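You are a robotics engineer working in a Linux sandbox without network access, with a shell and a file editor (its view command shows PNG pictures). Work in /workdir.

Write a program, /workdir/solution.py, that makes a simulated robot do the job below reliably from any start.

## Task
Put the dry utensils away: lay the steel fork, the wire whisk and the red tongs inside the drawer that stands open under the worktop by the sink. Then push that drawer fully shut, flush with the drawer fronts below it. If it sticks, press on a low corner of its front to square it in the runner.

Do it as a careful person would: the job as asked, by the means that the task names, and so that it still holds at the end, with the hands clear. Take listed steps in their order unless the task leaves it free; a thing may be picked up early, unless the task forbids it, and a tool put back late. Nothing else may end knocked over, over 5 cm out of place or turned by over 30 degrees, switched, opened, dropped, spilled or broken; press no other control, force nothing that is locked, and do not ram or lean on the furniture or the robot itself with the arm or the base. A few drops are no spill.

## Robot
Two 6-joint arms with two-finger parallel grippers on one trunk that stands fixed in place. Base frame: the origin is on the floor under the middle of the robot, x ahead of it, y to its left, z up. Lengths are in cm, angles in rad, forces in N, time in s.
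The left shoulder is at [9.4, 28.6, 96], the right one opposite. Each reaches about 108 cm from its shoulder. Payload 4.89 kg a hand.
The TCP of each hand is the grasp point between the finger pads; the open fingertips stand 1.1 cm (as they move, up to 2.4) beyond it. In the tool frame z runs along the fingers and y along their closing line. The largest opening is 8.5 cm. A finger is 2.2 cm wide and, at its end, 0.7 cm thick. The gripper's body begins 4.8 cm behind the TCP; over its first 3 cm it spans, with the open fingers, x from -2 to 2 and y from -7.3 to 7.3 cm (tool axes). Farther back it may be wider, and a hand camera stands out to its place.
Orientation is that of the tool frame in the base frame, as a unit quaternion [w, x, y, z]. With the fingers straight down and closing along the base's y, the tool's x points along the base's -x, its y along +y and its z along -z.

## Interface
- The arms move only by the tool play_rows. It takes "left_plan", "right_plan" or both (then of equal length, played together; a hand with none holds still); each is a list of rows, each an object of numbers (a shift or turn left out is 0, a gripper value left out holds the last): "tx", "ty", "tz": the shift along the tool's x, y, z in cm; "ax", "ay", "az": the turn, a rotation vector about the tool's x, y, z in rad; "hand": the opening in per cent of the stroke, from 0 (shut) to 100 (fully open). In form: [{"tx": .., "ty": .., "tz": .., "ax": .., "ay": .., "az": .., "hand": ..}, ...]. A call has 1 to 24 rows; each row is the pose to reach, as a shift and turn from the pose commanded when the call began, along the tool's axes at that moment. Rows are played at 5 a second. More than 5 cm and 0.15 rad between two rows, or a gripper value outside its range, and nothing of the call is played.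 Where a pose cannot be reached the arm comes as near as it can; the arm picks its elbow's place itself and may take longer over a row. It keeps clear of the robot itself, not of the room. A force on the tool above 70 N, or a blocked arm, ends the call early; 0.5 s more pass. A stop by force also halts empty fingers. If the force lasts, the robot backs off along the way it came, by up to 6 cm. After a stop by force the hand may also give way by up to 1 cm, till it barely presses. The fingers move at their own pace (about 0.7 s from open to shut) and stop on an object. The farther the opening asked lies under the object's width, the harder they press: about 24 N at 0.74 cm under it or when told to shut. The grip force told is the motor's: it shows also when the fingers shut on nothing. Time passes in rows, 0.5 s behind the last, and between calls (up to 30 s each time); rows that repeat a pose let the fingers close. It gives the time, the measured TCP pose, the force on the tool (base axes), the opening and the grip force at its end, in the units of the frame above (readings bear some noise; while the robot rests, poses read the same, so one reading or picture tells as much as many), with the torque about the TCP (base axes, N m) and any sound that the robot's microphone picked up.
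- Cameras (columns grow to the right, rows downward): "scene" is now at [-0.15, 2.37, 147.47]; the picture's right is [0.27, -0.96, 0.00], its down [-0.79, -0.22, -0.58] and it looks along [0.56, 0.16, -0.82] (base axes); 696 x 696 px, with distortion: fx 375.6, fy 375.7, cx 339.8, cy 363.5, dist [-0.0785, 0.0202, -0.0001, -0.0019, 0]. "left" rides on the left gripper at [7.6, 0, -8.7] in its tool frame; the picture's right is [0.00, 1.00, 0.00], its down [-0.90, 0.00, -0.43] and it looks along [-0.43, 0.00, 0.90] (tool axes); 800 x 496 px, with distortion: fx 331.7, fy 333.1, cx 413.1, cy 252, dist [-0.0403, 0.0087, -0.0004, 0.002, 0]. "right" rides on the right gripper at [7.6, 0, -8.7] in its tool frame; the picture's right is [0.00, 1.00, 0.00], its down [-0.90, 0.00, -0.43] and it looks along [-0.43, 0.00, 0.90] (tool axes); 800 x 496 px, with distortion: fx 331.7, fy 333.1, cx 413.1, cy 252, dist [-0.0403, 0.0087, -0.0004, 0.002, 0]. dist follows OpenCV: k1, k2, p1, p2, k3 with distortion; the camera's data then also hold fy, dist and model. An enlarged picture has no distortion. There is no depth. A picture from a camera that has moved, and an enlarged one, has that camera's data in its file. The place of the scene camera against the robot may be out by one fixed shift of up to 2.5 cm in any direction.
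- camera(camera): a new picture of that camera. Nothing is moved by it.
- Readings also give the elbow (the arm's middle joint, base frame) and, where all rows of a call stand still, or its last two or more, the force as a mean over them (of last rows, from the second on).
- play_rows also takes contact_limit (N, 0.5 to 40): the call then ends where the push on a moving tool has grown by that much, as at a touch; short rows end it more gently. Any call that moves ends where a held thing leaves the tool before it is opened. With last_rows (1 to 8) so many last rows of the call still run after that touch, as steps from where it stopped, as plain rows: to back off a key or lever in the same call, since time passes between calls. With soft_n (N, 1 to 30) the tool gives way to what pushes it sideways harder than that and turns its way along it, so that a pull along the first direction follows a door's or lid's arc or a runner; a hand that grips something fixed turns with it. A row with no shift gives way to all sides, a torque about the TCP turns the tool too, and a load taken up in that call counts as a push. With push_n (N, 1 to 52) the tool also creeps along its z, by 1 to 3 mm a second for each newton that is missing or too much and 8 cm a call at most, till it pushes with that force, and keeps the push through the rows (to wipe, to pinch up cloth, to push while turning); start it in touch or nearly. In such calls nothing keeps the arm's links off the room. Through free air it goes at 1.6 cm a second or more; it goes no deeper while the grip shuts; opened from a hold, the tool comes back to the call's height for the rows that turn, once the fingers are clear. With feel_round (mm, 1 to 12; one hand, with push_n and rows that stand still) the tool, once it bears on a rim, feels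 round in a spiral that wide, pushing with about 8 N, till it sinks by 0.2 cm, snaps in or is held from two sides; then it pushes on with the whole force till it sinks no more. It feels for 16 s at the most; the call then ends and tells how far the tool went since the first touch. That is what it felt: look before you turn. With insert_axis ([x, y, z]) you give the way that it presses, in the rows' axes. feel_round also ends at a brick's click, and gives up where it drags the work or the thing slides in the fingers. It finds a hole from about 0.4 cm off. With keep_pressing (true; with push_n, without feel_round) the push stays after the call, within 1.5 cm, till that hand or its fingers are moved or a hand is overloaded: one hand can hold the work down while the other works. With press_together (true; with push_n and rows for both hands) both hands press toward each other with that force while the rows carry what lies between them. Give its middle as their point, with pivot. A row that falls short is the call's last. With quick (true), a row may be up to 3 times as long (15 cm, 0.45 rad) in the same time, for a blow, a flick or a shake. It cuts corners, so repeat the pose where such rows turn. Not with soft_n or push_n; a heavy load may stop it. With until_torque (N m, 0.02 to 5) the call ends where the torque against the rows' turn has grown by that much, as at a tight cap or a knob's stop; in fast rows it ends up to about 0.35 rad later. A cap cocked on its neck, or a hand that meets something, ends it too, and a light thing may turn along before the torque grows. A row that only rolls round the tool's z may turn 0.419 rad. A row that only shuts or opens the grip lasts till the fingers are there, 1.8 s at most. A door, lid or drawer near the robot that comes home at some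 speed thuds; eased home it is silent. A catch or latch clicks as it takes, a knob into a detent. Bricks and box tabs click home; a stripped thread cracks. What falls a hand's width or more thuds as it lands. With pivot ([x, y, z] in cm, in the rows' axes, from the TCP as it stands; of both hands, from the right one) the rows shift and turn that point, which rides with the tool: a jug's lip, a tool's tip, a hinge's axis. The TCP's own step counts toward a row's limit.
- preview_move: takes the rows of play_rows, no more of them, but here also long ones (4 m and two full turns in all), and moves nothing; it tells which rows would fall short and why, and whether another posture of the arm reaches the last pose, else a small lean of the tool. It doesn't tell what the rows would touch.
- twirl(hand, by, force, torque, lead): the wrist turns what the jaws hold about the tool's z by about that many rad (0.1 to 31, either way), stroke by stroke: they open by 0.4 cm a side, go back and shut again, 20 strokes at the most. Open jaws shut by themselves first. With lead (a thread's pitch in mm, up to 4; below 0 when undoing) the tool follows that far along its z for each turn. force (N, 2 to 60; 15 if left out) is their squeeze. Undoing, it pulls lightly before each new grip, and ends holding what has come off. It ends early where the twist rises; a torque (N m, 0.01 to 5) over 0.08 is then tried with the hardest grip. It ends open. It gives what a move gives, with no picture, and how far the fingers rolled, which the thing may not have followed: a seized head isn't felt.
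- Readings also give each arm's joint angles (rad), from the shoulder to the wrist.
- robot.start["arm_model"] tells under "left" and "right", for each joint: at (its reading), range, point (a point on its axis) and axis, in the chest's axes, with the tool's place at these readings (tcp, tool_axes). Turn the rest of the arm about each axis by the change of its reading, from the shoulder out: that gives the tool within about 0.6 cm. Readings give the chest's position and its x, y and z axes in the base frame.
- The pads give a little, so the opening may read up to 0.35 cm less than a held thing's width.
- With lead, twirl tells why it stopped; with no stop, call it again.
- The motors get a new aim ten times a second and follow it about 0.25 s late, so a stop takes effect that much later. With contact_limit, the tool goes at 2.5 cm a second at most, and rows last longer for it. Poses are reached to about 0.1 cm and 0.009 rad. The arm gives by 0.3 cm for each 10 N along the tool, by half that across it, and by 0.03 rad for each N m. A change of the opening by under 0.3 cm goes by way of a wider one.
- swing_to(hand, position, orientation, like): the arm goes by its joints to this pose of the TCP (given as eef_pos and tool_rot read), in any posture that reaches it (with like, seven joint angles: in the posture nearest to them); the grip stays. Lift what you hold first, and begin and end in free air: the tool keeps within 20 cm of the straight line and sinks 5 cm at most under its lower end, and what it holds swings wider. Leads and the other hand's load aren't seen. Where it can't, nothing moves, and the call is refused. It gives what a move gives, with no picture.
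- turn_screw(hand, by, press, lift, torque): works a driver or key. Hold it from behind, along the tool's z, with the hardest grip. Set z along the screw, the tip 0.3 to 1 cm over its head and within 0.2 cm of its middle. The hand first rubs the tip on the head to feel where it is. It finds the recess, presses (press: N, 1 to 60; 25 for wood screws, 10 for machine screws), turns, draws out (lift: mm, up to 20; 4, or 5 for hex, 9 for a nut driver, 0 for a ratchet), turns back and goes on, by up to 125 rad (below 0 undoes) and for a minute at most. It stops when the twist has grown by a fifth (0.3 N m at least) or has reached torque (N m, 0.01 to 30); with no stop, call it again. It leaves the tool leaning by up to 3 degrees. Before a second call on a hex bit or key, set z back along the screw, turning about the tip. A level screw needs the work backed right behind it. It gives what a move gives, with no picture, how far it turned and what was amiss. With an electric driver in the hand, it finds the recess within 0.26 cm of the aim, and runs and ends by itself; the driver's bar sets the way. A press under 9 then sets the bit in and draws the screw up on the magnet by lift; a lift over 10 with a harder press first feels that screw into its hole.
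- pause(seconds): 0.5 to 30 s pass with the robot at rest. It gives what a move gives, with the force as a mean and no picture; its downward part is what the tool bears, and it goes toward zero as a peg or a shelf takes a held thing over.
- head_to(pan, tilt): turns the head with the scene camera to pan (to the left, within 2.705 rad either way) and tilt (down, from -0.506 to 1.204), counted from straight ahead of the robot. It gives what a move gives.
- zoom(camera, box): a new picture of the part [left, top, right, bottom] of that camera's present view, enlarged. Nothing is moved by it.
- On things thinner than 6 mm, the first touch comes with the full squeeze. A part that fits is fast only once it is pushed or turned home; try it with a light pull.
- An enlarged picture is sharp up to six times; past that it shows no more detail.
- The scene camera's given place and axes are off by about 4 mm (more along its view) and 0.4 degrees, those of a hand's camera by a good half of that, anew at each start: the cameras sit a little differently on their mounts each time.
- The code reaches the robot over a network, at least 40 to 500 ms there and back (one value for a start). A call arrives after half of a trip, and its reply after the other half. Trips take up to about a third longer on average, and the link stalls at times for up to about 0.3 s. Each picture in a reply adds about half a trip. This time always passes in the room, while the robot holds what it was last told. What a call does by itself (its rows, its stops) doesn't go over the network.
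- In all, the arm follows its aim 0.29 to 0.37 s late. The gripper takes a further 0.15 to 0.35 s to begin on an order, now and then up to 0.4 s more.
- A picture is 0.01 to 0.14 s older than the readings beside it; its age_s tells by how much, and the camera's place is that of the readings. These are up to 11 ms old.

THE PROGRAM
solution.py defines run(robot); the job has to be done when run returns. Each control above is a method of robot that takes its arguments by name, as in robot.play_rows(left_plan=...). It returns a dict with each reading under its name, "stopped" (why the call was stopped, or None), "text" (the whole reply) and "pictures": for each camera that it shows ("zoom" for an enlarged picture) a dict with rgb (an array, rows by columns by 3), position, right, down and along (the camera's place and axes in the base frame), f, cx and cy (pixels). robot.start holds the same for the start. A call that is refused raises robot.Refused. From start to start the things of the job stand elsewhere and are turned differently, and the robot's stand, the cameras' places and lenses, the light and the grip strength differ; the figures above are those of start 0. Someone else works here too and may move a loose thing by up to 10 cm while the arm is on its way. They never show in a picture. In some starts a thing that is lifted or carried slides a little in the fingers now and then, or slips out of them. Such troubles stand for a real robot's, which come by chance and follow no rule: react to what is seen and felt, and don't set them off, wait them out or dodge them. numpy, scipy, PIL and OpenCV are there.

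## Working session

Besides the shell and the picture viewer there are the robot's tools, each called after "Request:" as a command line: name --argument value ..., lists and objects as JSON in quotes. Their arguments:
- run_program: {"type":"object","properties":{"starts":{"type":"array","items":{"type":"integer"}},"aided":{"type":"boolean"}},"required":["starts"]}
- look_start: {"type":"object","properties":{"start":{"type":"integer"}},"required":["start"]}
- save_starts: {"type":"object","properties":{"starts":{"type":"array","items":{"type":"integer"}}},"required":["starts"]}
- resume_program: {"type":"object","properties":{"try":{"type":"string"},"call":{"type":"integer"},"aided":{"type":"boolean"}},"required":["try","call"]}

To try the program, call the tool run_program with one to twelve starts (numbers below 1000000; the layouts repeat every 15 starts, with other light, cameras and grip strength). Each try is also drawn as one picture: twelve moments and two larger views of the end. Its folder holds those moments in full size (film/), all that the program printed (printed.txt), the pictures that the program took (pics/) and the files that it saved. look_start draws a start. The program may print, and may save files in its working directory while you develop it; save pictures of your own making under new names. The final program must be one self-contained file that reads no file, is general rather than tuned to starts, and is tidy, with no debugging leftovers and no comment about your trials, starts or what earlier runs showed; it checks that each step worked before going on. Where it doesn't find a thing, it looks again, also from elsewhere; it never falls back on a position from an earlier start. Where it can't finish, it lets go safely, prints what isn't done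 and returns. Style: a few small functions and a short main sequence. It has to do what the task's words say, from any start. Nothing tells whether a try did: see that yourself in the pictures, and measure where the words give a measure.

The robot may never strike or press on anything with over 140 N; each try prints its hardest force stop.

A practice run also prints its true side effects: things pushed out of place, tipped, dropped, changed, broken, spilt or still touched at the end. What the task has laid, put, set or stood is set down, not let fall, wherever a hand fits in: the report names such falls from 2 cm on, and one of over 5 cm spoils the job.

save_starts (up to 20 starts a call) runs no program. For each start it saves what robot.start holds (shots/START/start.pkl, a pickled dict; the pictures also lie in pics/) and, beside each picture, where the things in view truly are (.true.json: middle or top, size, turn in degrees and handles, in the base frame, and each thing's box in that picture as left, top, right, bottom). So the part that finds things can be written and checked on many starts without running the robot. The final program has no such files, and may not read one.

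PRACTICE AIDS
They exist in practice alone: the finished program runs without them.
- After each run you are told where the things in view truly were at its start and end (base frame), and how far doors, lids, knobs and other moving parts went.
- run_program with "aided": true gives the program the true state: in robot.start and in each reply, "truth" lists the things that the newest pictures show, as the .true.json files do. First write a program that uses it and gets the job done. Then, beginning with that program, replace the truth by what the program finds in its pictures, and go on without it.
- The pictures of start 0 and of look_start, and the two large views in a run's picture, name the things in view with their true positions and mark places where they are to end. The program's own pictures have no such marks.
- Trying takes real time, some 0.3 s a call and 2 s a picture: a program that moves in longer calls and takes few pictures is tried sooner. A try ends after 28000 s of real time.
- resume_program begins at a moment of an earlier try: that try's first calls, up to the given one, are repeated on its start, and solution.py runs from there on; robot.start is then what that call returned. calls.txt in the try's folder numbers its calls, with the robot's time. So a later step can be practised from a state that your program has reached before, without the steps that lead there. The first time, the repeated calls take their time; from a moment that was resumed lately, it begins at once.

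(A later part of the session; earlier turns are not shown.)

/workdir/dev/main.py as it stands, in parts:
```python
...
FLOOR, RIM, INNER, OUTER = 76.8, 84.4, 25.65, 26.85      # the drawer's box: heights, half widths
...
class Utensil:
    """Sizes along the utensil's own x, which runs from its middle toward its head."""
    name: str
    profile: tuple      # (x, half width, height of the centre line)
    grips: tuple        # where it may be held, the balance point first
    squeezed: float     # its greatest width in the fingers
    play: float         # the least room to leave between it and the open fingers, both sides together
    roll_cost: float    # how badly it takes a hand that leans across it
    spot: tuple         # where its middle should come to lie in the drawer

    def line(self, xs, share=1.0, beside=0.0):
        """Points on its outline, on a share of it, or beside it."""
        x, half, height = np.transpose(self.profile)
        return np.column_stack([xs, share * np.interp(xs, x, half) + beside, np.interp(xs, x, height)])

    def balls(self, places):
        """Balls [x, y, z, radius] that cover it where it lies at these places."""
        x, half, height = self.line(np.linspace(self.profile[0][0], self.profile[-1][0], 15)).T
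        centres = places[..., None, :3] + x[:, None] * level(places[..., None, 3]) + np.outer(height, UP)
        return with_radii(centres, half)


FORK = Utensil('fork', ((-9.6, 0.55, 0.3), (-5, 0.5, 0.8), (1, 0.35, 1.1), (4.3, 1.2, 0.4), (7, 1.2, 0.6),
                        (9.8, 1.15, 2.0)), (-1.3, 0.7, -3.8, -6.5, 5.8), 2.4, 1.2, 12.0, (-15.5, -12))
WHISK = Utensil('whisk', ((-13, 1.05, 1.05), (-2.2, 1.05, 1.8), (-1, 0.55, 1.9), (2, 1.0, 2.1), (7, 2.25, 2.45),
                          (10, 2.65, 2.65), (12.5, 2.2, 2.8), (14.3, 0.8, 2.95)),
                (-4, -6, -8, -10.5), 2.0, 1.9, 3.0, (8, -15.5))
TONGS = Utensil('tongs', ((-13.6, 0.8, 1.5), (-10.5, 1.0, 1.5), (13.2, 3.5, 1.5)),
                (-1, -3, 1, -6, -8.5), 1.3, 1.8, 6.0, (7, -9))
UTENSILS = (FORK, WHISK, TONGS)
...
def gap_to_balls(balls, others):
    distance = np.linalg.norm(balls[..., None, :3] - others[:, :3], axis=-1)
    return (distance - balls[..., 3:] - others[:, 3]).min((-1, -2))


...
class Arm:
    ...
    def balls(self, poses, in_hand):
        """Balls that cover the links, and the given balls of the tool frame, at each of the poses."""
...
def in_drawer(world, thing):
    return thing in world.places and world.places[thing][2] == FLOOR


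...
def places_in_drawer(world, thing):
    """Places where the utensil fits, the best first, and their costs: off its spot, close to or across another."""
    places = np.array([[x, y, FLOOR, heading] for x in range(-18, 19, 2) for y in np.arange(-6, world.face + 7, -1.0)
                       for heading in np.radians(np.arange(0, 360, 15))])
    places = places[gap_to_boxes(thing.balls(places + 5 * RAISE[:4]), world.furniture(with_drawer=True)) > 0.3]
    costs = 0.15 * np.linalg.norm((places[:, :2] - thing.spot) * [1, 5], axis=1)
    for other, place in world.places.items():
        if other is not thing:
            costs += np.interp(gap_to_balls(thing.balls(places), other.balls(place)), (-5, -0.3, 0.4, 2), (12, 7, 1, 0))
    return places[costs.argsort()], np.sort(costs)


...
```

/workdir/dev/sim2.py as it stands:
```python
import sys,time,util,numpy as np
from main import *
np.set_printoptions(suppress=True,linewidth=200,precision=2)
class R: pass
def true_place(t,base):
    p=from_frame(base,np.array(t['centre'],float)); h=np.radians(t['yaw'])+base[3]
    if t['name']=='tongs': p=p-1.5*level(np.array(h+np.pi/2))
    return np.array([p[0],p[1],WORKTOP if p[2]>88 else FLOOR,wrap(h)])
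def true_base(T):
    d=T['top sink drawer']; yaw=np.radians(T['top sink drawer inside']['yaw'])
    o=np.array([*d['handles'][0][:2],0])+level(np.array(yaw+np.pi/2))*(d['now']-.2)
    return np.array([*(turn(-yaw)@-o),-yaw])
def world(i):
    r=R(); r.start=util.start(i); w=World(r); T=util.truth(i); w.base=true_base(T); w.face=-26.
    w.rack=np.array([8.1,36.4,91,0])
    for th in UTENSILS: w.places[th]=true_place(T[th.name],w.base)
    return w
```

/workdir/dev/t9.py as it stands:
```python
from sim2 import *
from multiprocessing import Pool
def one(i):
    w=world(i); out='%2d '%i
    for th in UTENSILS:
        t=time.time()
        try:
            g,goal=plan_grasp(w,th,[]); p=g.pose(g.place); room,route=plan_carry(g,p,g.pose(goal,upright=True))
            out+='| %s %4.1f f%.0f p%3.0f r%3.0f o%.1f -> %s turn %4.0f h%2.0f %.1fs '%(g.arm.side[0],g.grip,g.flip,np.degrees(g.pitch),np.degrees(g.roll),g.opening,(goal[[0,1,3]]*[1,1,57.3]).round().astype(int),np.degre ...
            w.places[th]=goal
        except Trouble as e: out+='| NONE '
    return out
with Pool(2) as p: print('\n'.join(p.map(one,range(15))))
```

```bash
cd /workdir/dev; export OMP_NUM_THREADS=1 OPENBLAS_NUM_THREADS=1; python - <<'E'
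s=open('main.py').read()
s=s.replace("    spot: tuple         # where its middle should come to lie in the drawer","    spot: tuple         # the place that is kept for it in the drawer")
s=s.replace("""(9.8, 1.15, 2.0)), (-1.3, 0.7, -3.8, -6.5, 5.8), 2.4, 1.2, 12.0, (-15.5, -12))""","""(9.8, 1.15, 2.0)),
               (-1.3, 0.7, -3.8, -6.5, 5.8), 2.4, 1.2, 12.0, (-15.5, -12, FLOOR, 2.35))""")
s=s.replace("3.0, (8, -15.5))","3.0, (8, -15.5, FLOOR, -0.26))").replace("6.0, (7, -9))","6.0, (8, -9, FLOOR, 2.88))")
old=s[s.index("    costs = 0.15 * np.linalg.norm((places[:, :2] - thing.spot)"):s.index("    return places[costs.argsort()]")]
new="""    costs = 0.15 * np.linalg.norm((places - thing.spot) * [1, 5, 0, 0], axis=1)
    for other in (other for other in UTENSILS if other is not thing):
        weight, place = (1, world.places[other]) if in_drawer(world, other) else (0.3, np.array(other.spot))
        gaps = gap_to_balls(thing.balls(places), other.balls(place))
        costs += weight * np.interp(gaps, (-5, -0.3, 0.4, 2), (12, 7, 1, 0))
"""
s=s.replace(old,new)
open('main.py','w').write(s)
E
python t9.py; time python t31.py
```

```text
 0 | l -1.3 f3 p  0 r  0 o3.2 -> [-14 -12 135] turn  -36 h 8 0.9s | l -4.0 f3 p  0 r  0 o5.2 -> [  8 -15 345] turn  127 h 5 0.2s | l -1.0 f0 p  0 r  0 o7.0 -> [  8  -9 165] turn  153 h 5 0.6s 
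 1 | l -1.3 f3 p  0 r  0 o3.2 -> [-14 -12 135] turn  -40 h 5 0.5s | r -4.0 f3 p  0 r-25 o5.2 -> [  8 -15 345] turn  162 h 5 1.0s | r -1.0 f3 p  0 r -6 o7.0 -> [  8  -9 165] turn   -3 h 5 2.6s 
 2 | l -1.3 f0 p  0 r  0 o3.2 -> [-14 -12 330] turn  -33 h 5 0.6s | r -4.0 f0 p  0 r 18 o5.2 -> [  8 -15 345] turn    7 h 5 0.6s | l -1.0 f3 p 25 r  0 o7.0 -> [  8  -9 165] turn   -9 h 5 2.5s 
 3 | r -1.3 f3 p-12 r  0 o3.2 -> [-14 -12 135] turn  -25 h 5 0.4s | r -4.0 f0 p  0 r  0 o5.2 -> [  8 -15 345] turn  -34 h 5 0.3s | r -1.0 f0 p  0 r  0 o7.0 -> [  8  -9 165] turn  -15 h 5 0.9s 
 4 | l -1.3 f0 p  0 r  0 o3.2 -> [-14 -12 330] turn  -22 h12 1.1s | l -4.0 f3 p  0 r  0 o5.2 -> [  8 -15 345] turn  181 h 5 0.7s | l -1.0 f3 p  0 r  0 o7.0 -> [  8  -9 165] turn   16 h 5 0.5s 
 5 | r -1.3 f3 p-12 r  0 o3.2 -> [-14 -12 135] turn  -40 h 5 0.6s | r -4.0 f3 p  0 r  0 o5.2 -> [  8 -15 345] turn   -4 h 5 0.3s | l -1.0 f0 p  0 r  0 o7.0 -> [  8  -9 165] turn   -7 h 5 0.6s 
 6 | l -1.3 f0 p 25 r  0 o3.2 -> [-12 -12 150] turn  -38 h 5 0.9s | r -4.0 f0 p  0 r  0 o5.2 -> [  8 -15 345] turn  -30 h 5 0.3s | r -1.0 f3 p 12 r  0 o7.0 -> [ 10  -9 165] turn -171 h 5 3.1s 
 7 | l -1.3 f3 p-12 r  0 o3.2 -> [-14 -12 135] turn   37 h 5 1.0s | r -4.0 f3 p  0 r  0 o5.2 -> [  8 -15 345] turn   -3 h 5 0.2s | l -1.0 f0 p  0 r  0 o7.0 -> [  8  -9 165] turn  168 h 5 0.7s 
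 8 | l -1.3 f3 p-12 r  0 o3.2 -> [-14 -12 315] turn  -45 h 5 0.5s | r -4.0 f3 p  0 r 18 o5.2 -> [  8 -15 345] turn  -11 h 5 0.4s | l -1.0 f3 p  0 r  0 o7.0 -> [  8  -9 165] turn  -19 h 5 0.5s 
 9 | l -1.3 f3 p  0 r  0 o3.2 -> [-14 -12 135] turn  -38 h 5 0.5s | r -4.0 f0 p  0 r 12 o5.2 -> [  8 -15 345] turn   -5 h 5 0.4s | l -1.0 f3 p 25 r  0 o7.0 -> [  8  -9 165] turn  -39 h 5 2.2s 
10 | l -1.3 f3 p  0 r  0 o3.2 -> [-14 -12 135] turn  -45 h 5 0.5s | r -4.0 f3 p  0 r-12 o5.2 -> [  8 -15 345] turn  161 h 5 0.6s | l -1.0 f0 p-12 r  0 o7.0 -> [ 8 -9  0] turn   -1 h 5 2.8s 
11 | l -1.3 f0 p  0 r  0 o3.2 -> [-14 -12 330] turn  -19 h 8 0.6s | l -4.0 f0 p  0 r  0 o5.2 -> [  8 -15 345] turn    6 h 5 0.3s | l -1.0 f0 p  0 r  0 o7.0 -> [  8  -9 165] turn  133 h 5 0.6s 
12 | l -1.3 f0 p  0 r  0 o3.2 -> [-14 -12 135] turn  -11 h 8 1.0s | r -4.0 f0 p  0 r  0 o5.2 -> [  8 -15 345] turn  -33 h 5 0.3s | r -1.0 f0 p  0 r  0 o7.0 -> [  8  -9 165] turn  167 h 5 2.0s 
13 | l -1.3 f0 p 25 r  0 o3.2 -> [-14 -12 135] turn  -53 h 5 0.8s | r -4.0 f3 p  0 r-12 o5.2 -> [  8 -15 345] turn  167 h 5 0.5s | r -1.0 f3 p  0 r  0 o7.0 -> [  8  -9 165] turn  -26 h 5 0.6s 
14 | l -1.3 f0 p  0 r  0 o3.2 -> [-14 -12 330] turn  -23 h 8 0.7s | r -4.0 f0 p-12 r 25 o5.2 -> [  8 -15 345] turn  -12 h 5 0.9s | r -1.0 f0 p  0 r  6 o7.0 -> [  8  -9 165] turn  169 h 5 3.5s 
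[-14 -12 135][  8 -15 345] [-14 -12 135][  8 -15 345] [-14 -12 330][  8 -15 345] [-14 -12 135][  8 -15 345] [-14 -12 330][  8 -15 345] [-14 -12 135][  8 -15 345] [-12 -12 150][  8 -15 345] [-14 -12 135][  8 -15 345] [-14 -12 315][  8 -15 345] [-14 -12 135][  8 -15 345] [-14 -12 135][  8 -15 345] [-14 -12 330][  8 -15 345] [-14 -12 135][  8 -15 345] [-14 -12 135][  8 -15 345] [-14 -12 330][  8 -15 345]
near none [] awk [0.   0.63 1.83] gap [0.39 0.61 0.92 1.51] overlap 0 time [1.52 4.4  6.9 ]
wild none [] awk [0.   0.63 1.31] gap [-1.09  0.33  0.42  1.11] overlap 1 time [ 2.62  8.02 19.14]
real	1m57.547s
user	3m46.132s
sys	0m2.704s
```

```bash
cd /workdir; awk 'length>120' dev/main.py; cp dev/sol_wrap.py solution.py; cat dev/sol_wrap.py; cat dev/wrap.py; cat dev/digest.py
```

```text
import sys; sys.path.insert(0,'/workdir/dev')
from wrap import run
"""dev wrapper: logs scores against the truth; the control never uses the truth"""
import sys,pickle,time,numpy as np
import main
from main import *
np.set_printoptions(suppress=True,linewidth=200,precision=1)
LOG=open('log.txt','w'); DATA=[]; S={'truth':{}, 'n':0}
def log(*a): print(*a,file=LOG,flush=True)
def true_place(t,base):
    p=from_frame(base,np.array(t['centre'],float)); h=np.radians(t['yaw'])+base[3]
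    if t['name']=='tongs': p=p-1.5*level(np.array(h+np.pi/2))
    return np.array([p[0],p[1],p[2],wrap(h)])
def true_base(T):
    d=T['top sink drawer']; yaw=np.radians(T['top sink drawer inside']['yaw'])
    o=np.array([*d['handles'][0][:2],0])+level(np.array(yaw+np.pi/2))*(d['now']-.2)
    return np.array([*(turn(-yaw)@-o),-yaw])
_call=World.call
def call(self,control,**a):
    S['w']=self
    r=_call(self,control,**a); S['n']+=1
    if r.get('pictures'):
        S['truth']={t['name']:t for t in r.get('truth',[]) or []}
        if 'base' not in S and 'top sink drawer' in S['truth'] and 'top sink drawer inside' in S['truth']: S['base']=true_base(S['truth'])
        for k,p in r['pictures'].items(): log(S['n'],'t=%.0f'%self.readings['clock'],control,a.get('camera'),'eye',from_frame(self.base,p['position']))
    short=[l for l in r['text'].split('\n') if 'out of reach' in l]
    if short: log(S['n'],'SHORT',short[0][:200])
    heard=[l for l in r['text'].split('\n') if 'heard' in l]
    if r.get('stopped') or heard: log(S['n'],'t=%.0f'%self.readings['clock'],'  stop:',str(r.get('stopped')).replace('the force on the tool changed by as much as was asked','TOUCH').split(';')[0][11:80],heard,[x.pose() for x in self.arms if x.side+'_plan' in a])
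    return r
World.call=call
_match=Layer.match
def match(self,pattern,area,*a,**k):
    t0=time.process_time(); s,p=_match(self,pattern,area,*a,**k)
    name=getattr(self,'name','other'); err=''
    w=S['w']
    if name in S['truth']:
        tp=true_place(S['truth'][name],w.base); d=into_frame(tp,p[:3])
        err='true %s err %.1f %.1f %.0fdeg'%(tp[:3],d[0],d[1],np.degrees(wrap(p[3]-tp[3])))
    log('    match',name,'%.2f'%s,p[:3],round(np.degrees(p[3])),err,'%.1fs'%(time.process_time()-t0))
    return s,p
Layer.match=match
_lf=main.layer_for
def layer_for(w,p,t,z):
    L=_lf(w,p,t,z); L.name=t.name; return L
main.layer_for=layer_for
_pic=Arm.picture
def picture(self,of=None):
    p=_pic(self,of); w=self.world
    DATA.append(dict(n=S['n'],data={k:v for k,v in p.data.items()},clear=np.packbits(p.clear>0),base=w.base.copy(),face=w.face,rack=w.rack,truth=S['truth'],places={t.name:v for t,v in w.places.items()},pose=self.pose(),opening=self.opening,side=self.side))
    return p
Arm.picture=picture
def logged(name,show=lambda r:''):
    f=getattr(main,name)
    def g(*a,**k):
        log(S['n'],'>',name,*[x.name for x in a if isinstance(x,Utensil)])
        try: r=f(*a,**k)
        except Trouble as t: log(S['n'],'<',name,'TROUBLE',t); raise
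        log(S['n'],'<',name,show(r)); return r
    setattr(main,name,g)
logged('find_drawer',lambda r:'base %s face %.1f true %s'%(S['w'].base*[1,1,1,57.3],S['w'].face,S.get('base',np.zeros(4))*[1,1,1,57.3]))
logged('fit_drawer',str)
logged('plan_grasp',lambda r:'%s at %.1f flip %.0f pitch %.0f roll %.0f o%.1f goal %s'%(r[0].arm.side,r[0].grip,r[0].flip,np.degrees(r[0].pitch),np.degrees(r[0].roll),r[0].opening,r[1]*[1,1,1,57.3]))
logged('get_ready_to_push',lambda r:'%s %s'%(r[0].side,r[1][0]))
logged('take',lambda r:str([round(a.opening,2) for a in S['w'].arms]))
for n in ('lay','survey','clear_hands'): logged(n)
for n in ('push','touch'): logged(n,lambda r:'%.2f'%r)
def run(robot):
    try: main.run(robot)
    finally:
        log('end',S['n'],S['w'].readings['clock'])
        for d in DATA: d['data']['rgb']=cv2.imencode('.png',d['data']['rgb'])[1]
        pickle.dump(DATA,open('data.pkl','wb'))
import sys,glob,re
for f in sorted(glob.glob('/workdir/runs/'+sys.argv[1]+'/log.txt')):
    L=open(f).read().split('\n'); out=[]
    for l in L:
        m=re.match(r'\s+match (\w+) ([\d.]+) .*?(?:err (\S+) (\S+) (\S+)deg)? [\d.]+s',l)
        if m:
            n,s=m[1],float(m[2]); ok=m[3] and abs(float(m[3]))<2.5 and abs(float(m[4]))<1.2 and abs(float(m[5]))<12
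            if n=='other': out.append('%.2f'%s)
            elif ok: out.append(n[0]+'%.2f'%s if s<.72 else n[0])
            elif s>.5: out.append('!%s%.2f'%(n[0],s)+('' if m[3] else '?'))
        elif 'TROUBLE' in l or 'SHORT' in l: out.append('\n   ['+l[:110]+']')
        elif '< plan_grasp' in l: out.append('<'+re.sub(r'\s+',' ',l.split('plan_grasp ')[1]).replace('pitch ','p').replace('roll ','r').replace('flip ','f').split(' goal')[0]+'>')
        elif '< push' in l or l.startswith('end'): out.append(l.split('< ')[-1])
        elif 'heard' in l and 'click' not in l: out.append('('+l.split()[0]+' '+re.search(r"heard: ([^']*)",l)[1]+')')
        elif 'stop:' in l and 'TOUCH' not in l and 'None' not in l and 'click' not in l: out.append('{'+l[:80]+'}')
    print(f.split('/')[3],' '.join(out))
```

Request:
run_program --starts '[165,166,167,168,169,170,171,172,173,174,175,176]' --aided true

```text
start 165: the program ran to its end; ended at 191 s after 90 calls; force stops 0; side effects: none; picture: runs/024_start165/film.png
truly, at the start (base frame, cm): fork middle [55.6, 54.2, 92.1], turned 126.0 degrees; top sink drawer inside top [59.2, 18.4, 76.8], turned -45.0 degrees; whisk middle [64.2, 22.6, 93.7], turned 173.0 degrees; tongs middle [41.7, 39.7, 92.5], turned -33.0 degrees; top sink drawer middle [54.5, 13.7, 78.7], slid to 30.0 (shut 0.0, open 47.5); sponge middle [58.0, 69.3, 92.6]; dish brush middle [74.2, 67.2, 93.0], turned 25.0 degrees; dish rack middle [89.8, 37.5, 97.3], turned -45.0 degrees; washing-up liquid middle [69.3, 83.4, 102.2], turned -45.0 degrees
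truly, at the end (base frame, cm): fork middle [60.9, 40.1, 77.8], turned 90.0 degrees; whisk middle [74.6, 23.1, 79.4], turned -59.0 degrees; tongs middle [76.8, 26.6, 78.2], turned 120.0 degrees; top sink drawer middle [75.7, 34.9, 78.7], slid to -0.0 (shut 0.0, open 47.5); second sink drawer middle [75.7, 34.9, 64.1], slid to -0.0 (shut 0.0, open 47.5)
truly, parts that move: top sink drawer slides from 0 (shut) to 475 (open) mm: 300 at the start, -0 to 300 on the way, -0 at the end; second sink drawer slides from 0 (shut) to 475 (open) mm: 0 at the start, 0 to 0 on the way, -0 at the end; third sink drawer slides from 0 (shut) to 475 (open) mm: 0 at the start, 0 to 0 on the way, 0 at the end
The drawer is shut.

start 166: the program ran to its end; ended at 202 s after 99 calls; force stops 0; side effects: none; picture: runs/024_start166/film.png
truly, at the start (base frame, cm): fork middle [72.1, 32.1, 92.1], turned 130.0 degrees; top sink drawer inside top [80.4, -2.8, 76.8], turned -45.0 degrees; whisk middle [88.6, 0.8, 93.7], turned 138.0 degrees; tongs middle [59.0, 25.9, 92.5], turned 123.0 degrees; top sink drawer middle [75.7, -7.5, 78.7], slid to 30.0 (shut 0.0, open 47.5)
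truly, at the end (base frame, cm): fork middle [82.1, 18.7, 77.8], turned 90.0 degrees; top sink drawer middle [96.9, 13.8, 78.7], slid to -0.0 (shut 0.0, open 47.5); second sink drawer middle [96.9, 13.8, 64.1], slid to -0.0 (shut 0.0, open 47.5)
truly, parts that move: top sink drawer slides from 0 (shut) to 475 (open) mm: 300 at the start, -0 to 300 on the way, -0 at the end; second sink drawer slides from 0 (shut) to 475 (open) mm: 0 at the start, 0 to 0 on the way, -0 at the end; third sink drawer slides from 0 (shut) to 475 (open) mm: 0 at the start, 0 to 0 on the way, 0 at the end
The drawer is shut.

start 167: the program ran to its end; ended at 201 s after 99 calls; force stops 0; side effects: none; picture: runs/024_start167/film.png
truly, at the start (base frame, cm): fork middle [77.4, 28.1, 92.1], turned -42.0 degrees; top sink drawer inside top [80.4, -2.8, 76.8], turned -45.0 degrees; whisk middle [94.5, -8.9, 93.7], turned -67.0 degrees; tongs middle [67.0, 28.6, 92.5], turned 129.0 degrees; top sink drawer middle [75.7, -7.5, 78.7], slid to 30.0 (shut 0.0, open 47.5); sponge middle [79.2, 48.1, 92.6]
truly, at the end (base frame, cm): whisk middle [96.8, 2.1, 79.2], turned -62.0 degrees; tongs middle [98.6, 5.2, 78.2], turned 119.0 degrees; top sink drawer middle [96.9, 13.8, 78.7], slid to -0.0 (shut 0.0, open 47.5); second sink drawer middle [96.9, 13.8, 64.1], slid to -0.0 (shut 0.0, open 47.5)
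truly, parts that move: top sink drawer slides from 0 (shut) to 475 (open) mm: 300 at the start, 0 to 300 on the way, -0 at the end; second sink drawer slides from 0 (shut) to 475 (open) mm: 0 at the start, 0 to 0 on the way, -0 at the end; third sink drawer slides from 0 (shut) to 475 (open) mm: 0 at the start, 0 to 0 on the way, 0 at the end
The drawer is shut.

start 168: the program ran to its end; ended at 266 s after 151 calls; force stops 0; side effects: none; picture: runs/024_start168/film.png
truly, at the start (base frame, cm): fork middle [86.5, -4.9, 92.1], turned 70.0 degrees; top sink drawer inside top [64.9, -28.9, 76.8], turned -90.0 degrees; whisk middle [72.7, -41.7, 93.7], turned -71.0 degrees; tongs middle [76.2, -1.0, 92.5], turned 90.0 degrees; top sink drawer middle [58.3, -28.9, 78.7], slid to 30.0 (shut 0.0, open 47.5)
truly, at the end (base frame, cm): fork middle [81.6, -17.5, 77.8], turned 60.0 degrees; whisk middle [79.0, -37.0, 79.4], turned -106.0 degrees; tongs middle [83.3, -36.3, 78.2], turned 76.0 degrees; top sink drawer middle [88.3, -28.9, 78.7], slid to -0.0 (shut 0.0, open 47.5); second sink drawer middle [88.3, -28.9, 64.1], slid to -0.0 (shut 0.0, open 47.5)
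truly, parts that move: top sink drawer slides from 0 (shut) to 475 (open) mm: 300 at the start, 0 to 300 on the way, -0 at the end; second sink drawer slides from 0 (shut) to 475 (open) mm: 0 at the start, 0 to 0 on the way, -0 at the end; third sink drawer slides from 0 (shut) to 475 (open) mm: 0 at the start, 0 to 0 on the way, 0 at the end
Looking again, because the fork slipped out.
Looking again, because the right hand was held up: stopped in row 7 (right hand): the held thing left the tool; the commanded pose is now the measured one.
Looking again, because the fork slipped out.
The drawer is shut.

start 169: the program ran to its end; ended at 202 s after 100 calls; force stops 0; side effects: none; picture: runs/024_start169/film.png
truly, at the start (base frame, cm): fork middle [60.2, 53.7, 92.1], turned -53.0 degrees; top sink drawer inside top [59.2, 18.4, 76.8], turned -45.0 degrees; whisk middle [69.2, 17.3, 93.7], turned 119.0 degrees; tongs middle [47.6, 37.8, 92.5], turned 104.0 degrees; top sink drawer middle [54.5, 13.7, 78.7], slid to 30.0 (shut 0.0, open 47.5)
truly, at the end (base frame, cm): fork middle [61.1, 40.6, 77.8], turned -75.0 degrees; whisk middle [74.5, 22.8, 79.4], turned -61.0 degrees; tongs middle [76.9, 27.1, 78.2], turned 120.0 degrees; top sink drawer middle [75.7, 34.9, 78.7], slid to -0.0 (shut 0.0, open 47.5); second sink drawer middle [75.7, 34.9, 64.1], slid to -0.0 (shut 0.0, open 47.5)
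truly, parts that move: top sink drawer slides from 0 (shut) to 475 (open) mm: 300 at the start, 0 to 300 on the way, -0 at the end; second sink drawer slides from 0 (shut) to 475 (open) mm: 0 at the start, 0 to 0 on the way, -0 at the end; third sink drawer slides from 0 (shut) to 475 (open) mm: 0 at the start, 0 to 0 on the way, 0 at the end
Looking again, because the whisk is not seen where it lay.
The drawer is shut.

start 170: the program ran to its end; ended at 224 s after 112 calls; force stops 0; side effects: none; picture: runs/024_start170/film.png
truly, at the start (base frame, cm): fork middle [81.9, 1.3, 92.1], turned 85.0 degrees; top sink drawer inside top [59.9, -23.9, 76.8], turned -90.0 degrees; whisk middle [63.6, -30.4, 93.7], turned -101.0 degrees; tongs middle [69.0, 10.9, 92.7], turned 82.0 degrees; top sink drawer middle [53.3, -23.9, 78.7], slid to 30.0 (shut 0.0, open 47.5)
truly, at the end (base frame, cm): fork middle [76.4, -10.2, 77.8], turned 45.0 degrees; whisk middle [73.6, -32.3, 79.4], turned -106.0 degrees; tongs middle [78.2, -31.2, 78.2], turned 75.0 degrees; top sink drawer middle [83.3, -23.9, 78.7], slid to -0.0 (shut 0.0, open 47.5); second sink drawer middle [83.3, -23.9, 64.1], slid to -0.0 (shut 0.0, open 47.5)
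truly, parts that move: top sink drawer slides from 0 (shut) to 475 (open) mm: 300 at the start, -0 to 300 on the way, -0 at the end; second sink drawer slides from 0 (shut) to 475 (open) mm: 0 at the start, 0 to 0 on the way, -0 at the end
Looking again, because the right hand was held up: stopped in row 8 (right hand): the held thing left the tool; the commanded pose is now the measured one.
The drawer is shut.

start 171: the program ran to its end; ended at 215 s after 97 calls; force stops 0; side effects: none; picture: runs/024_start171/film.png
truly, at the start (base frame, cm): fork middle [88.8, 2.2, 92.1], turned 98.0 degrees; top sink drawer inside top [69.9, -23.9, 76.8], turned -90.0 degrees; whisk middle [73.5, -31.6, 93.7], turned -75.0 degrees; tongs middle [74.8, 11.7, 92.7], turned -114.0 degrees; top sink drawer middle [63.3, -23.9, 78.7], slid to 30.0 (shut 0.0, open 47.5)
truly, at the end (base frame, cm): fork middle [86.8, -12.2, 77.8], turned 59.0 degrees; whisk middle [84.2, -31.8, 79.4], turned -106.0 degrees; top sink drawer middle [93.3, -23.9, 78.7], slid to -0.0 (shut 0.0, open 47.5); second sink drawer middle [93.3, -23.9, 64.1], slid to -0.0 (shut 0.0, open 47.5)
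truly, parts that move: top sink drawer slides from 0 (shut) to 475 (open) mm: 300 at the start, 0 to 300 on the way, -0 at the end; second sink drawer slides from 0 (shut) to 475 (open) mm: 0 at the start, 0 to 0 on the way, -0 at the end
The drawer is shut.

start 172: the program ran to its end; ended at 191 s after 95 calls; force stops 0; side effects: none; picture: runs/024_start172/film.png
truly, at the start (base frame, cm): fork middle [67.2, -6.4, 92.1], turned 8.0 degrees; top sink drawer inside top [49.9, -23.9, 76.8], turned -90.0 degrees; whisk middle [55.5, -32.1, 93.7], turned -102.0 degrees; tongs middle [58.5, 12.2, 92.7], turned -93.0 degrees; top sink drawer middle [43.3, -23.9, 78.7], slid to 30.0 (shut 0.0, open 47.5)
truly, at the end (base frame, cm): fork middle [66.9, -9.8, 77.8], turned 45.0 degrees; whisk middle [64.0, -32.4, 79.2], turned -108.0 degrees; tongs middle [68.5, -32.5, 78.2], turned 75.0 degrees; top sink drawer middle [73.3, -23.9, 78.7], slid to -0.0 (shut 0.0, open 47.5)
truly, parts that move: top sink drawer slides from 0 (shut) to 475 (open) mm: 300 at the start, 0 to 300 on the way, -0 at the end; second sink drawer slides from 0 (shut) to 475 (open) mm: 0 at the start, 0 to 0 on the way, -0 at the end; right sink cupboard door turns from 0 (shut) to 94 (open) degrees: 0 at the start, 0 to 0 on the way, 0 at the end; third sink drawer slides from 0 (shut) to 475 (open) mm: 0 at the start, 0 to 0 on the way, 0 at the end
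The drawer is shut.

start 173: the program ran to its end; ended at 206 s after 100 calls; force stops 0; side effects: none; picture: runs/024_start173/film.png
truly, at the start (base frame, cm): fork middle [82.0, 3.0, 92.1], turned -90.0 degrees; top sink drawer inside top [59.9, -23.9, 76.8], turned -90.0 degrees; whisk middle [73.1, -35.4, 93.7], turned -94.0 degrees; tongs middle [73.7, 4.4, 92.5], turned 94.0 degrees; top sink drawer middle [53.2, -23.9, 78.7], slid to 30.0 (shut 0.0, open 47.5); sponge middle [95.0, 13.0, 92.6]
truly, at the end (base frame, cm): fork middle [76.9, -10.0, 77.8], turned -135.0 degrees; whisk middle [74.7, -32.0, 79.2], turned -107.0 degrees; tongs middle [79.4, -31.0, 78.2], turned 75.0 degrees; top sink drawer middle [83.2, -23.9, 78.7], slid to -0.0 (shut 0.0, open 47.5); second sink drawer middle [83.2, -23.9, 64.1], slid to -0.0 (shut 0.0, open 47.5)
truly, parts that move: top sink drawer slides from 0 (shut) to 475 (open) mm: 300 at the start, -0 to 300 on the way, -0 at the end; second sink drawer slides from 0 (shut) to 475 (open) mm: 0 at the start, 0 to 0 on the way, -0 at the end; third sink drawer slides from 0 (shut) to 475 (open) mm: 0 at the start, 0 to 0 on the way, 0 at the end
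The drawer is shut.

start 174: the program ran to its end; ended at 215 s after 100 calls; force stops 0; side effects: none; picture: runs/024_start174/film.png
truly, at the start (base frame, cm): fork middle [71.1, 35.1, 92.1], turned 128.0 degrees; top sink drawer inside top [80.4, -2.8, 76.8], turned -45.0 degrees; whisk middle [87.1, -5.8, 93.7], turned -55.0 degrees; tongs middle [65.8, 23.8, 92.5], turned 159.0 degrees; top sink drawer middle [75.7, -7.5, 78.7], slid to 30.0 (shut 0.0, open 47.5); sponge middle [79.2, 48.1, 92.6]
truly, at the end (base frame, cm): fork middle [82.5, 19.1, 77.8], turned 90.0 degrees; whisk middle [96.9, 1.6, 79.2], turned -62.0 degrees; tongs middle [99.9, 4.2, 78.2], turned 120.0 degrees; top sink drawer middle [97.0, 13.7, 78.7], slid to -0.0 (shut 0.0, open 47.5); second sink drawer middle [97.0, 13.7, 64.1], slid to -0.0 (shut 0.0, open 47.5)
truly, parts that move: top sink drawer slides from 0 (shut) to 475 (open) mm: 300 at the start, 0 to 300 on the way, -0 at the end; second sink drawer slides from 0 (shut) to 475 (open) mm: 0 at the start, 0 to 0 on the way, -0 at the end; third sink drawer slides from 0 (shut) to 475 (open) mm: 0 at the start, 0 to 0 on the way, 0 at the end
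The drawer is shut.

start 175: the program ran to its end; ended at 218 s after 91 calls; force stops 0; side effects: none; picture: runs/024_start175/film.png
truly, at the start (base frame, cm): fork middle [76.4, 29.8, 92.1], turned 135.0 degrees; top sink drawer inside top [80.4, -2.8, 76.8], turned -45.0 degrees; whisk middle [84.4, -3.5, 93.7], turned 139.0 degrees; tongs middle [75.9, 23.0, 92.5], turned -44.0 degrees; top sink drawer middle [75.7, -7.5, 78.7], slid to 30.0 (shut 0.0, open 47.5)
truly, at the end (base frame, cm): fork middle [82.2, 19.0, 77.8], turned 91.0 degrees; whisk middle [96.1, 1.3, 79.4], turned -60.0 degrees; tongs middle [101.4, 6.1, 78.2], turned -45.0 degrees; top sink drawer middle [97.0, 13.7, 78.7], slid to -0.0 (shut 0.0, open 47.5); second sink drawer middle [97.0, 13.7, 64.1], slid to -0.0 (shut 0.0, open 47.5)
truly, parts that move: top sink drawer slides from 0 (shut) to 475 (open) mm: 300 at the start, -0 to 300 on the way, -0 at the end; second sink drawer slides from 0 (shut) to 475 (open) mm: 0 at the start, 0 to 0 on the way, -0 at the end; third sink drawer slides from 0 (shut) to 475 (open) mm: 0 at the start, 0 to 0 on the way, 0 at the end
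The drawer is shut.

start 176: the program ran to its end; ended at 184 s after 89 calls; force stops 0; side effects: none; picture: runs/024_start176/film.png
truly, at the start (base frame, cm): fork middle [51.9, 48.1, 92.1], turned -56.0 degrees; top sink drawer inside top [59.2, 11.3, 76.8], turned -45.0 degrees; whisk middle [68.9, 12.7, 93.7], turned -66.0 degrees; tongs middle [46.4, 31.6, 92.3], turned -13.0 degrees; top sink drawer middle [54.5, 6.6, 78.7], slid to 30.0 (shut 0.0, open 47.5); sponge middle [58.0, 62.2, 92.6]; dish brush middle [74.2, 60.1, 93.0], turned 25.0 degrees; washing-up liquid middle [69.3, 76.4, 102.2], turned -45.0 degrees
truly, at the end (base frame, cm): fork middle [60.9, 33.3, 77.8], turned -75.0 degrees; whisk middle [74.6, 15.5, 79.4], turned -61.0 degrees; tongs middle [77.1, 19.2, 78.2], turned 120.0 degrees; top sink drawer middle [75.7, 27.9, 78.7], slid to -0.0 (shut 0.0, open 47.5); second sink drawer middle [75.7, 27.9, 64.1], slid to -0.0 (shut 0.0, open 47.5)
truly, parts that move: top sink drawer slides from 0 (shut) to 475 (open) mm: 300 at the start, -0 to 300 on the way, -0 at the end; second sink drawer slides from 0 (shut) to 475 (open) mm: 0 at the start, 0 to 0 on the way, -0 at the end; third sink drawer slides from 0 (shut) to 475 (open) mm: 0 at the start, 0 to 0 on the way, 0 at the end
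The drawer is shut.
```

```bash
cd /workdir; cp dev/main.py solution.py; cd dev; python digest.py '024*'; grep -n -A12 'whisk is not seen' ../runs/024_start169/log.txt | head -5; grep -n 'whisk' ../runs/024_start169/log.txt
```

```text
024_start165 0.81 0.94 0.96 w t f <left at -1.3 f0 p0 r0 o3.2> f f f f <left at -4.0 f3 p0 r0 o5.2> w <left at -4.0 f3 p0 r-12 o5.2> w w w0.71 w <left at -1.0 f0 p0 r0 o7.0> t t t t push -0.02 end 90 190.5
024_start166 0.79 0.89 0.96 w t f t0.54 w <left at -1.3 f3 p0 r0 o3.2> f f f f <right at -4.0 f3 p0 r-25 o5.2> w w0.70 w w <right at -1.0 f0 p0 r-6 o7.0> t t t t push -0.00 end 99 201.6
024_start167 0.83 0.60 0.72 0.99 w t !w0.57 f <left at -1.3 f0 p0 r0 o3.2> f f f f <right at -4.0 f3 p0 r18 o5.2> w w w w <left at -1.0 f3 p25 r0 o7.0> t t t t push 0.00 end 99 200.4
024_start168 0.82 0.93 0.98 w t f0.67 f <right at -1.3 f3 p-12 r0 o3.2> f f f 
   [25 < lay TROUBLE the fork slipped out] f0.70 f <right at 0.7 f3 p-12 r0 o1.9> f f f {46 t=70   stop: row 7 (right hand): the held thing left the tool [] [array([-18.} 
   [46 < lay TROUBLE the right hand was held up: stopped in row 7 (right hand): the held thing left the tool; the ] f f <right at -1.3 f0 p0 r-6 o3.2> f f f 
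   [66 < lay TROUBLE the fork slipped out] f <right at -1.3 f0 p-12 r0 o2.0> f f f f <right at -4.0 f3 p0 r0 o5.2> w w w w <right at -1.0 f0 p0 r0 o7.0> t <right at -1.0 f0 p0 r0 o7.0> t t t t push 0.00 end 151 265.8
024_start169 0.70 0.97 0.97 w t f <left at -1.3 f3 p0 r0 o3.2> f f f f <left at -4.0 f0 p0 r0 o5.2> w0.64 w0.47 w <left at -4.0 f0 p0 r0 o5.2> w0.57 w w w <left at -1.0 f3 p0 r0 o7.0> t t t t push -0.01 end 100 201.9
024_start170 0.85 0.98 0.96 w t f0.66 f <right at -1.3 f3 p-12 r0 o3.2> f f f {26 t=41   stop: row 8 (right hand): the held thing left the tool [] [array([-18.} 
   [26 < lay TROUBLE the right hand was held up: stopped in row 8 (right hand): the held thing left the tool; the ] f0.70 f <right at -1.3 f3 p0 r0 o3.2> f f f f <right at -4.0 f0 p0 r0 o5.2> w w w w <left at -1.0 f0 p0 r0 o7.0> t t t t push -0.01 end 112 224.4
024_start171 0.76 0.74 0.89 0.95 w t f0.70 f0.66 <left at -1.3 f0 p25 r0 o3.2> f f f f <right at -4.0 f3 p0 r0 o5.2> w w w w <right at -1.0 f3 p12 r0 o7.0> t t t t push 0.00 end 97 215.0
024_start172 0.71 0.98 0.97 w f t f <right at -1.3 f0 p0 r0 o3.2> f f f f <right at -4.0 f3 p0 r0 o5.2> w <right at -4.0 f3 p0 r35 o4.0> w w w w <right at -1.0 f3 p0 r0 o7.0> t t t t push 0.01 end 95 191.2
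024_start173 0.88 0.91 0.98 w t f f <left at -1.3 f3 p-12 r0 o3.2> f f f f <right at -4.0 f3 p0 r18 o5.2> w w w w <left at -1.0 f3 p0 r0 o7.0> t t t t push 0.03 end 100 205.7
024_start174 0.89 0.88 0.99 w t f <left at -1.3 f0 p0 r0 o3.2> f f f f <left at -4.0 f3 p-12 r0 o5.2> w w <right at -4.0 f0 p0 r18 o5.2> w0.65 w w w <left at -1.0 f3 p25 r0 o7.0> t t t t push -0.01 end 100 215.3
024_start175 0.84 0.89 0.99 t w !f0.51 t f <left at -1.3 f3 p0 r0 o3.2> f f f f <right at -4.0 f3 p0 r-12 o5.2> w w w w <left at -1.0 f0 p-12 r0 o7.0> t t t t push -0.02 end 91 217.7
024_start176 0.90 0.98 0.98 w t f <left at -1.3 f3 p0 r0 o3.2> f f f f <left at -4.0 f3 p0 r0 o5.2> w w w w <left at -1.0 f0 p0 r0 o7.0> t t t t push 0.01 end 89 184.3
16:    match whisk 0.82 [ 8.   7.7 91. ] 164 true [ 8.2  7.6 93.7] err 0.2 -0.1 -0deg 0.8s
38:34 > plan_grasp whisk
41:    match whisk 0.64 [ 8.6  7.6 91. ] 167 true [ 8.2  7.6 93.7] err -0.4 -0.1 2deg 0.4s
43:    match whisk 0.47 [15.8 11.4 91. ] 159 true [14.4 12.8 93.7] err -1.8 0.9 -0deg 0.3s
48:    match whisk 0.84 [14.7 12.6 91. ] 154 true [14.6 12.5 93.7] err -0.1 -0.1 -1deg 1.1s
50:43 > plan_grasp whisk
53:    match whisk 0.57 [14.6 12.5 91. ] 157 true [14.6 12.5 93.7] err -0.1 0.0 1deg 0.5s
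55:    match whisk 0.76 [14.7 12.7 91. ] 155 true [14.6 12.5 93.7] err -0.1 -0.2 0deg 0.3s
59:    match whisk 0.96 [14.3 12.8 91. ] 156 true [14.6 12.5 93.7] err 0.3 -0.1 0deg 0.3s
65:    match whisk 0.83 [  8.2 -14.9  76.8] -16 true [  8.1 -14.9  79.4] err 0.1 0.0 -0deg 0.3s
```

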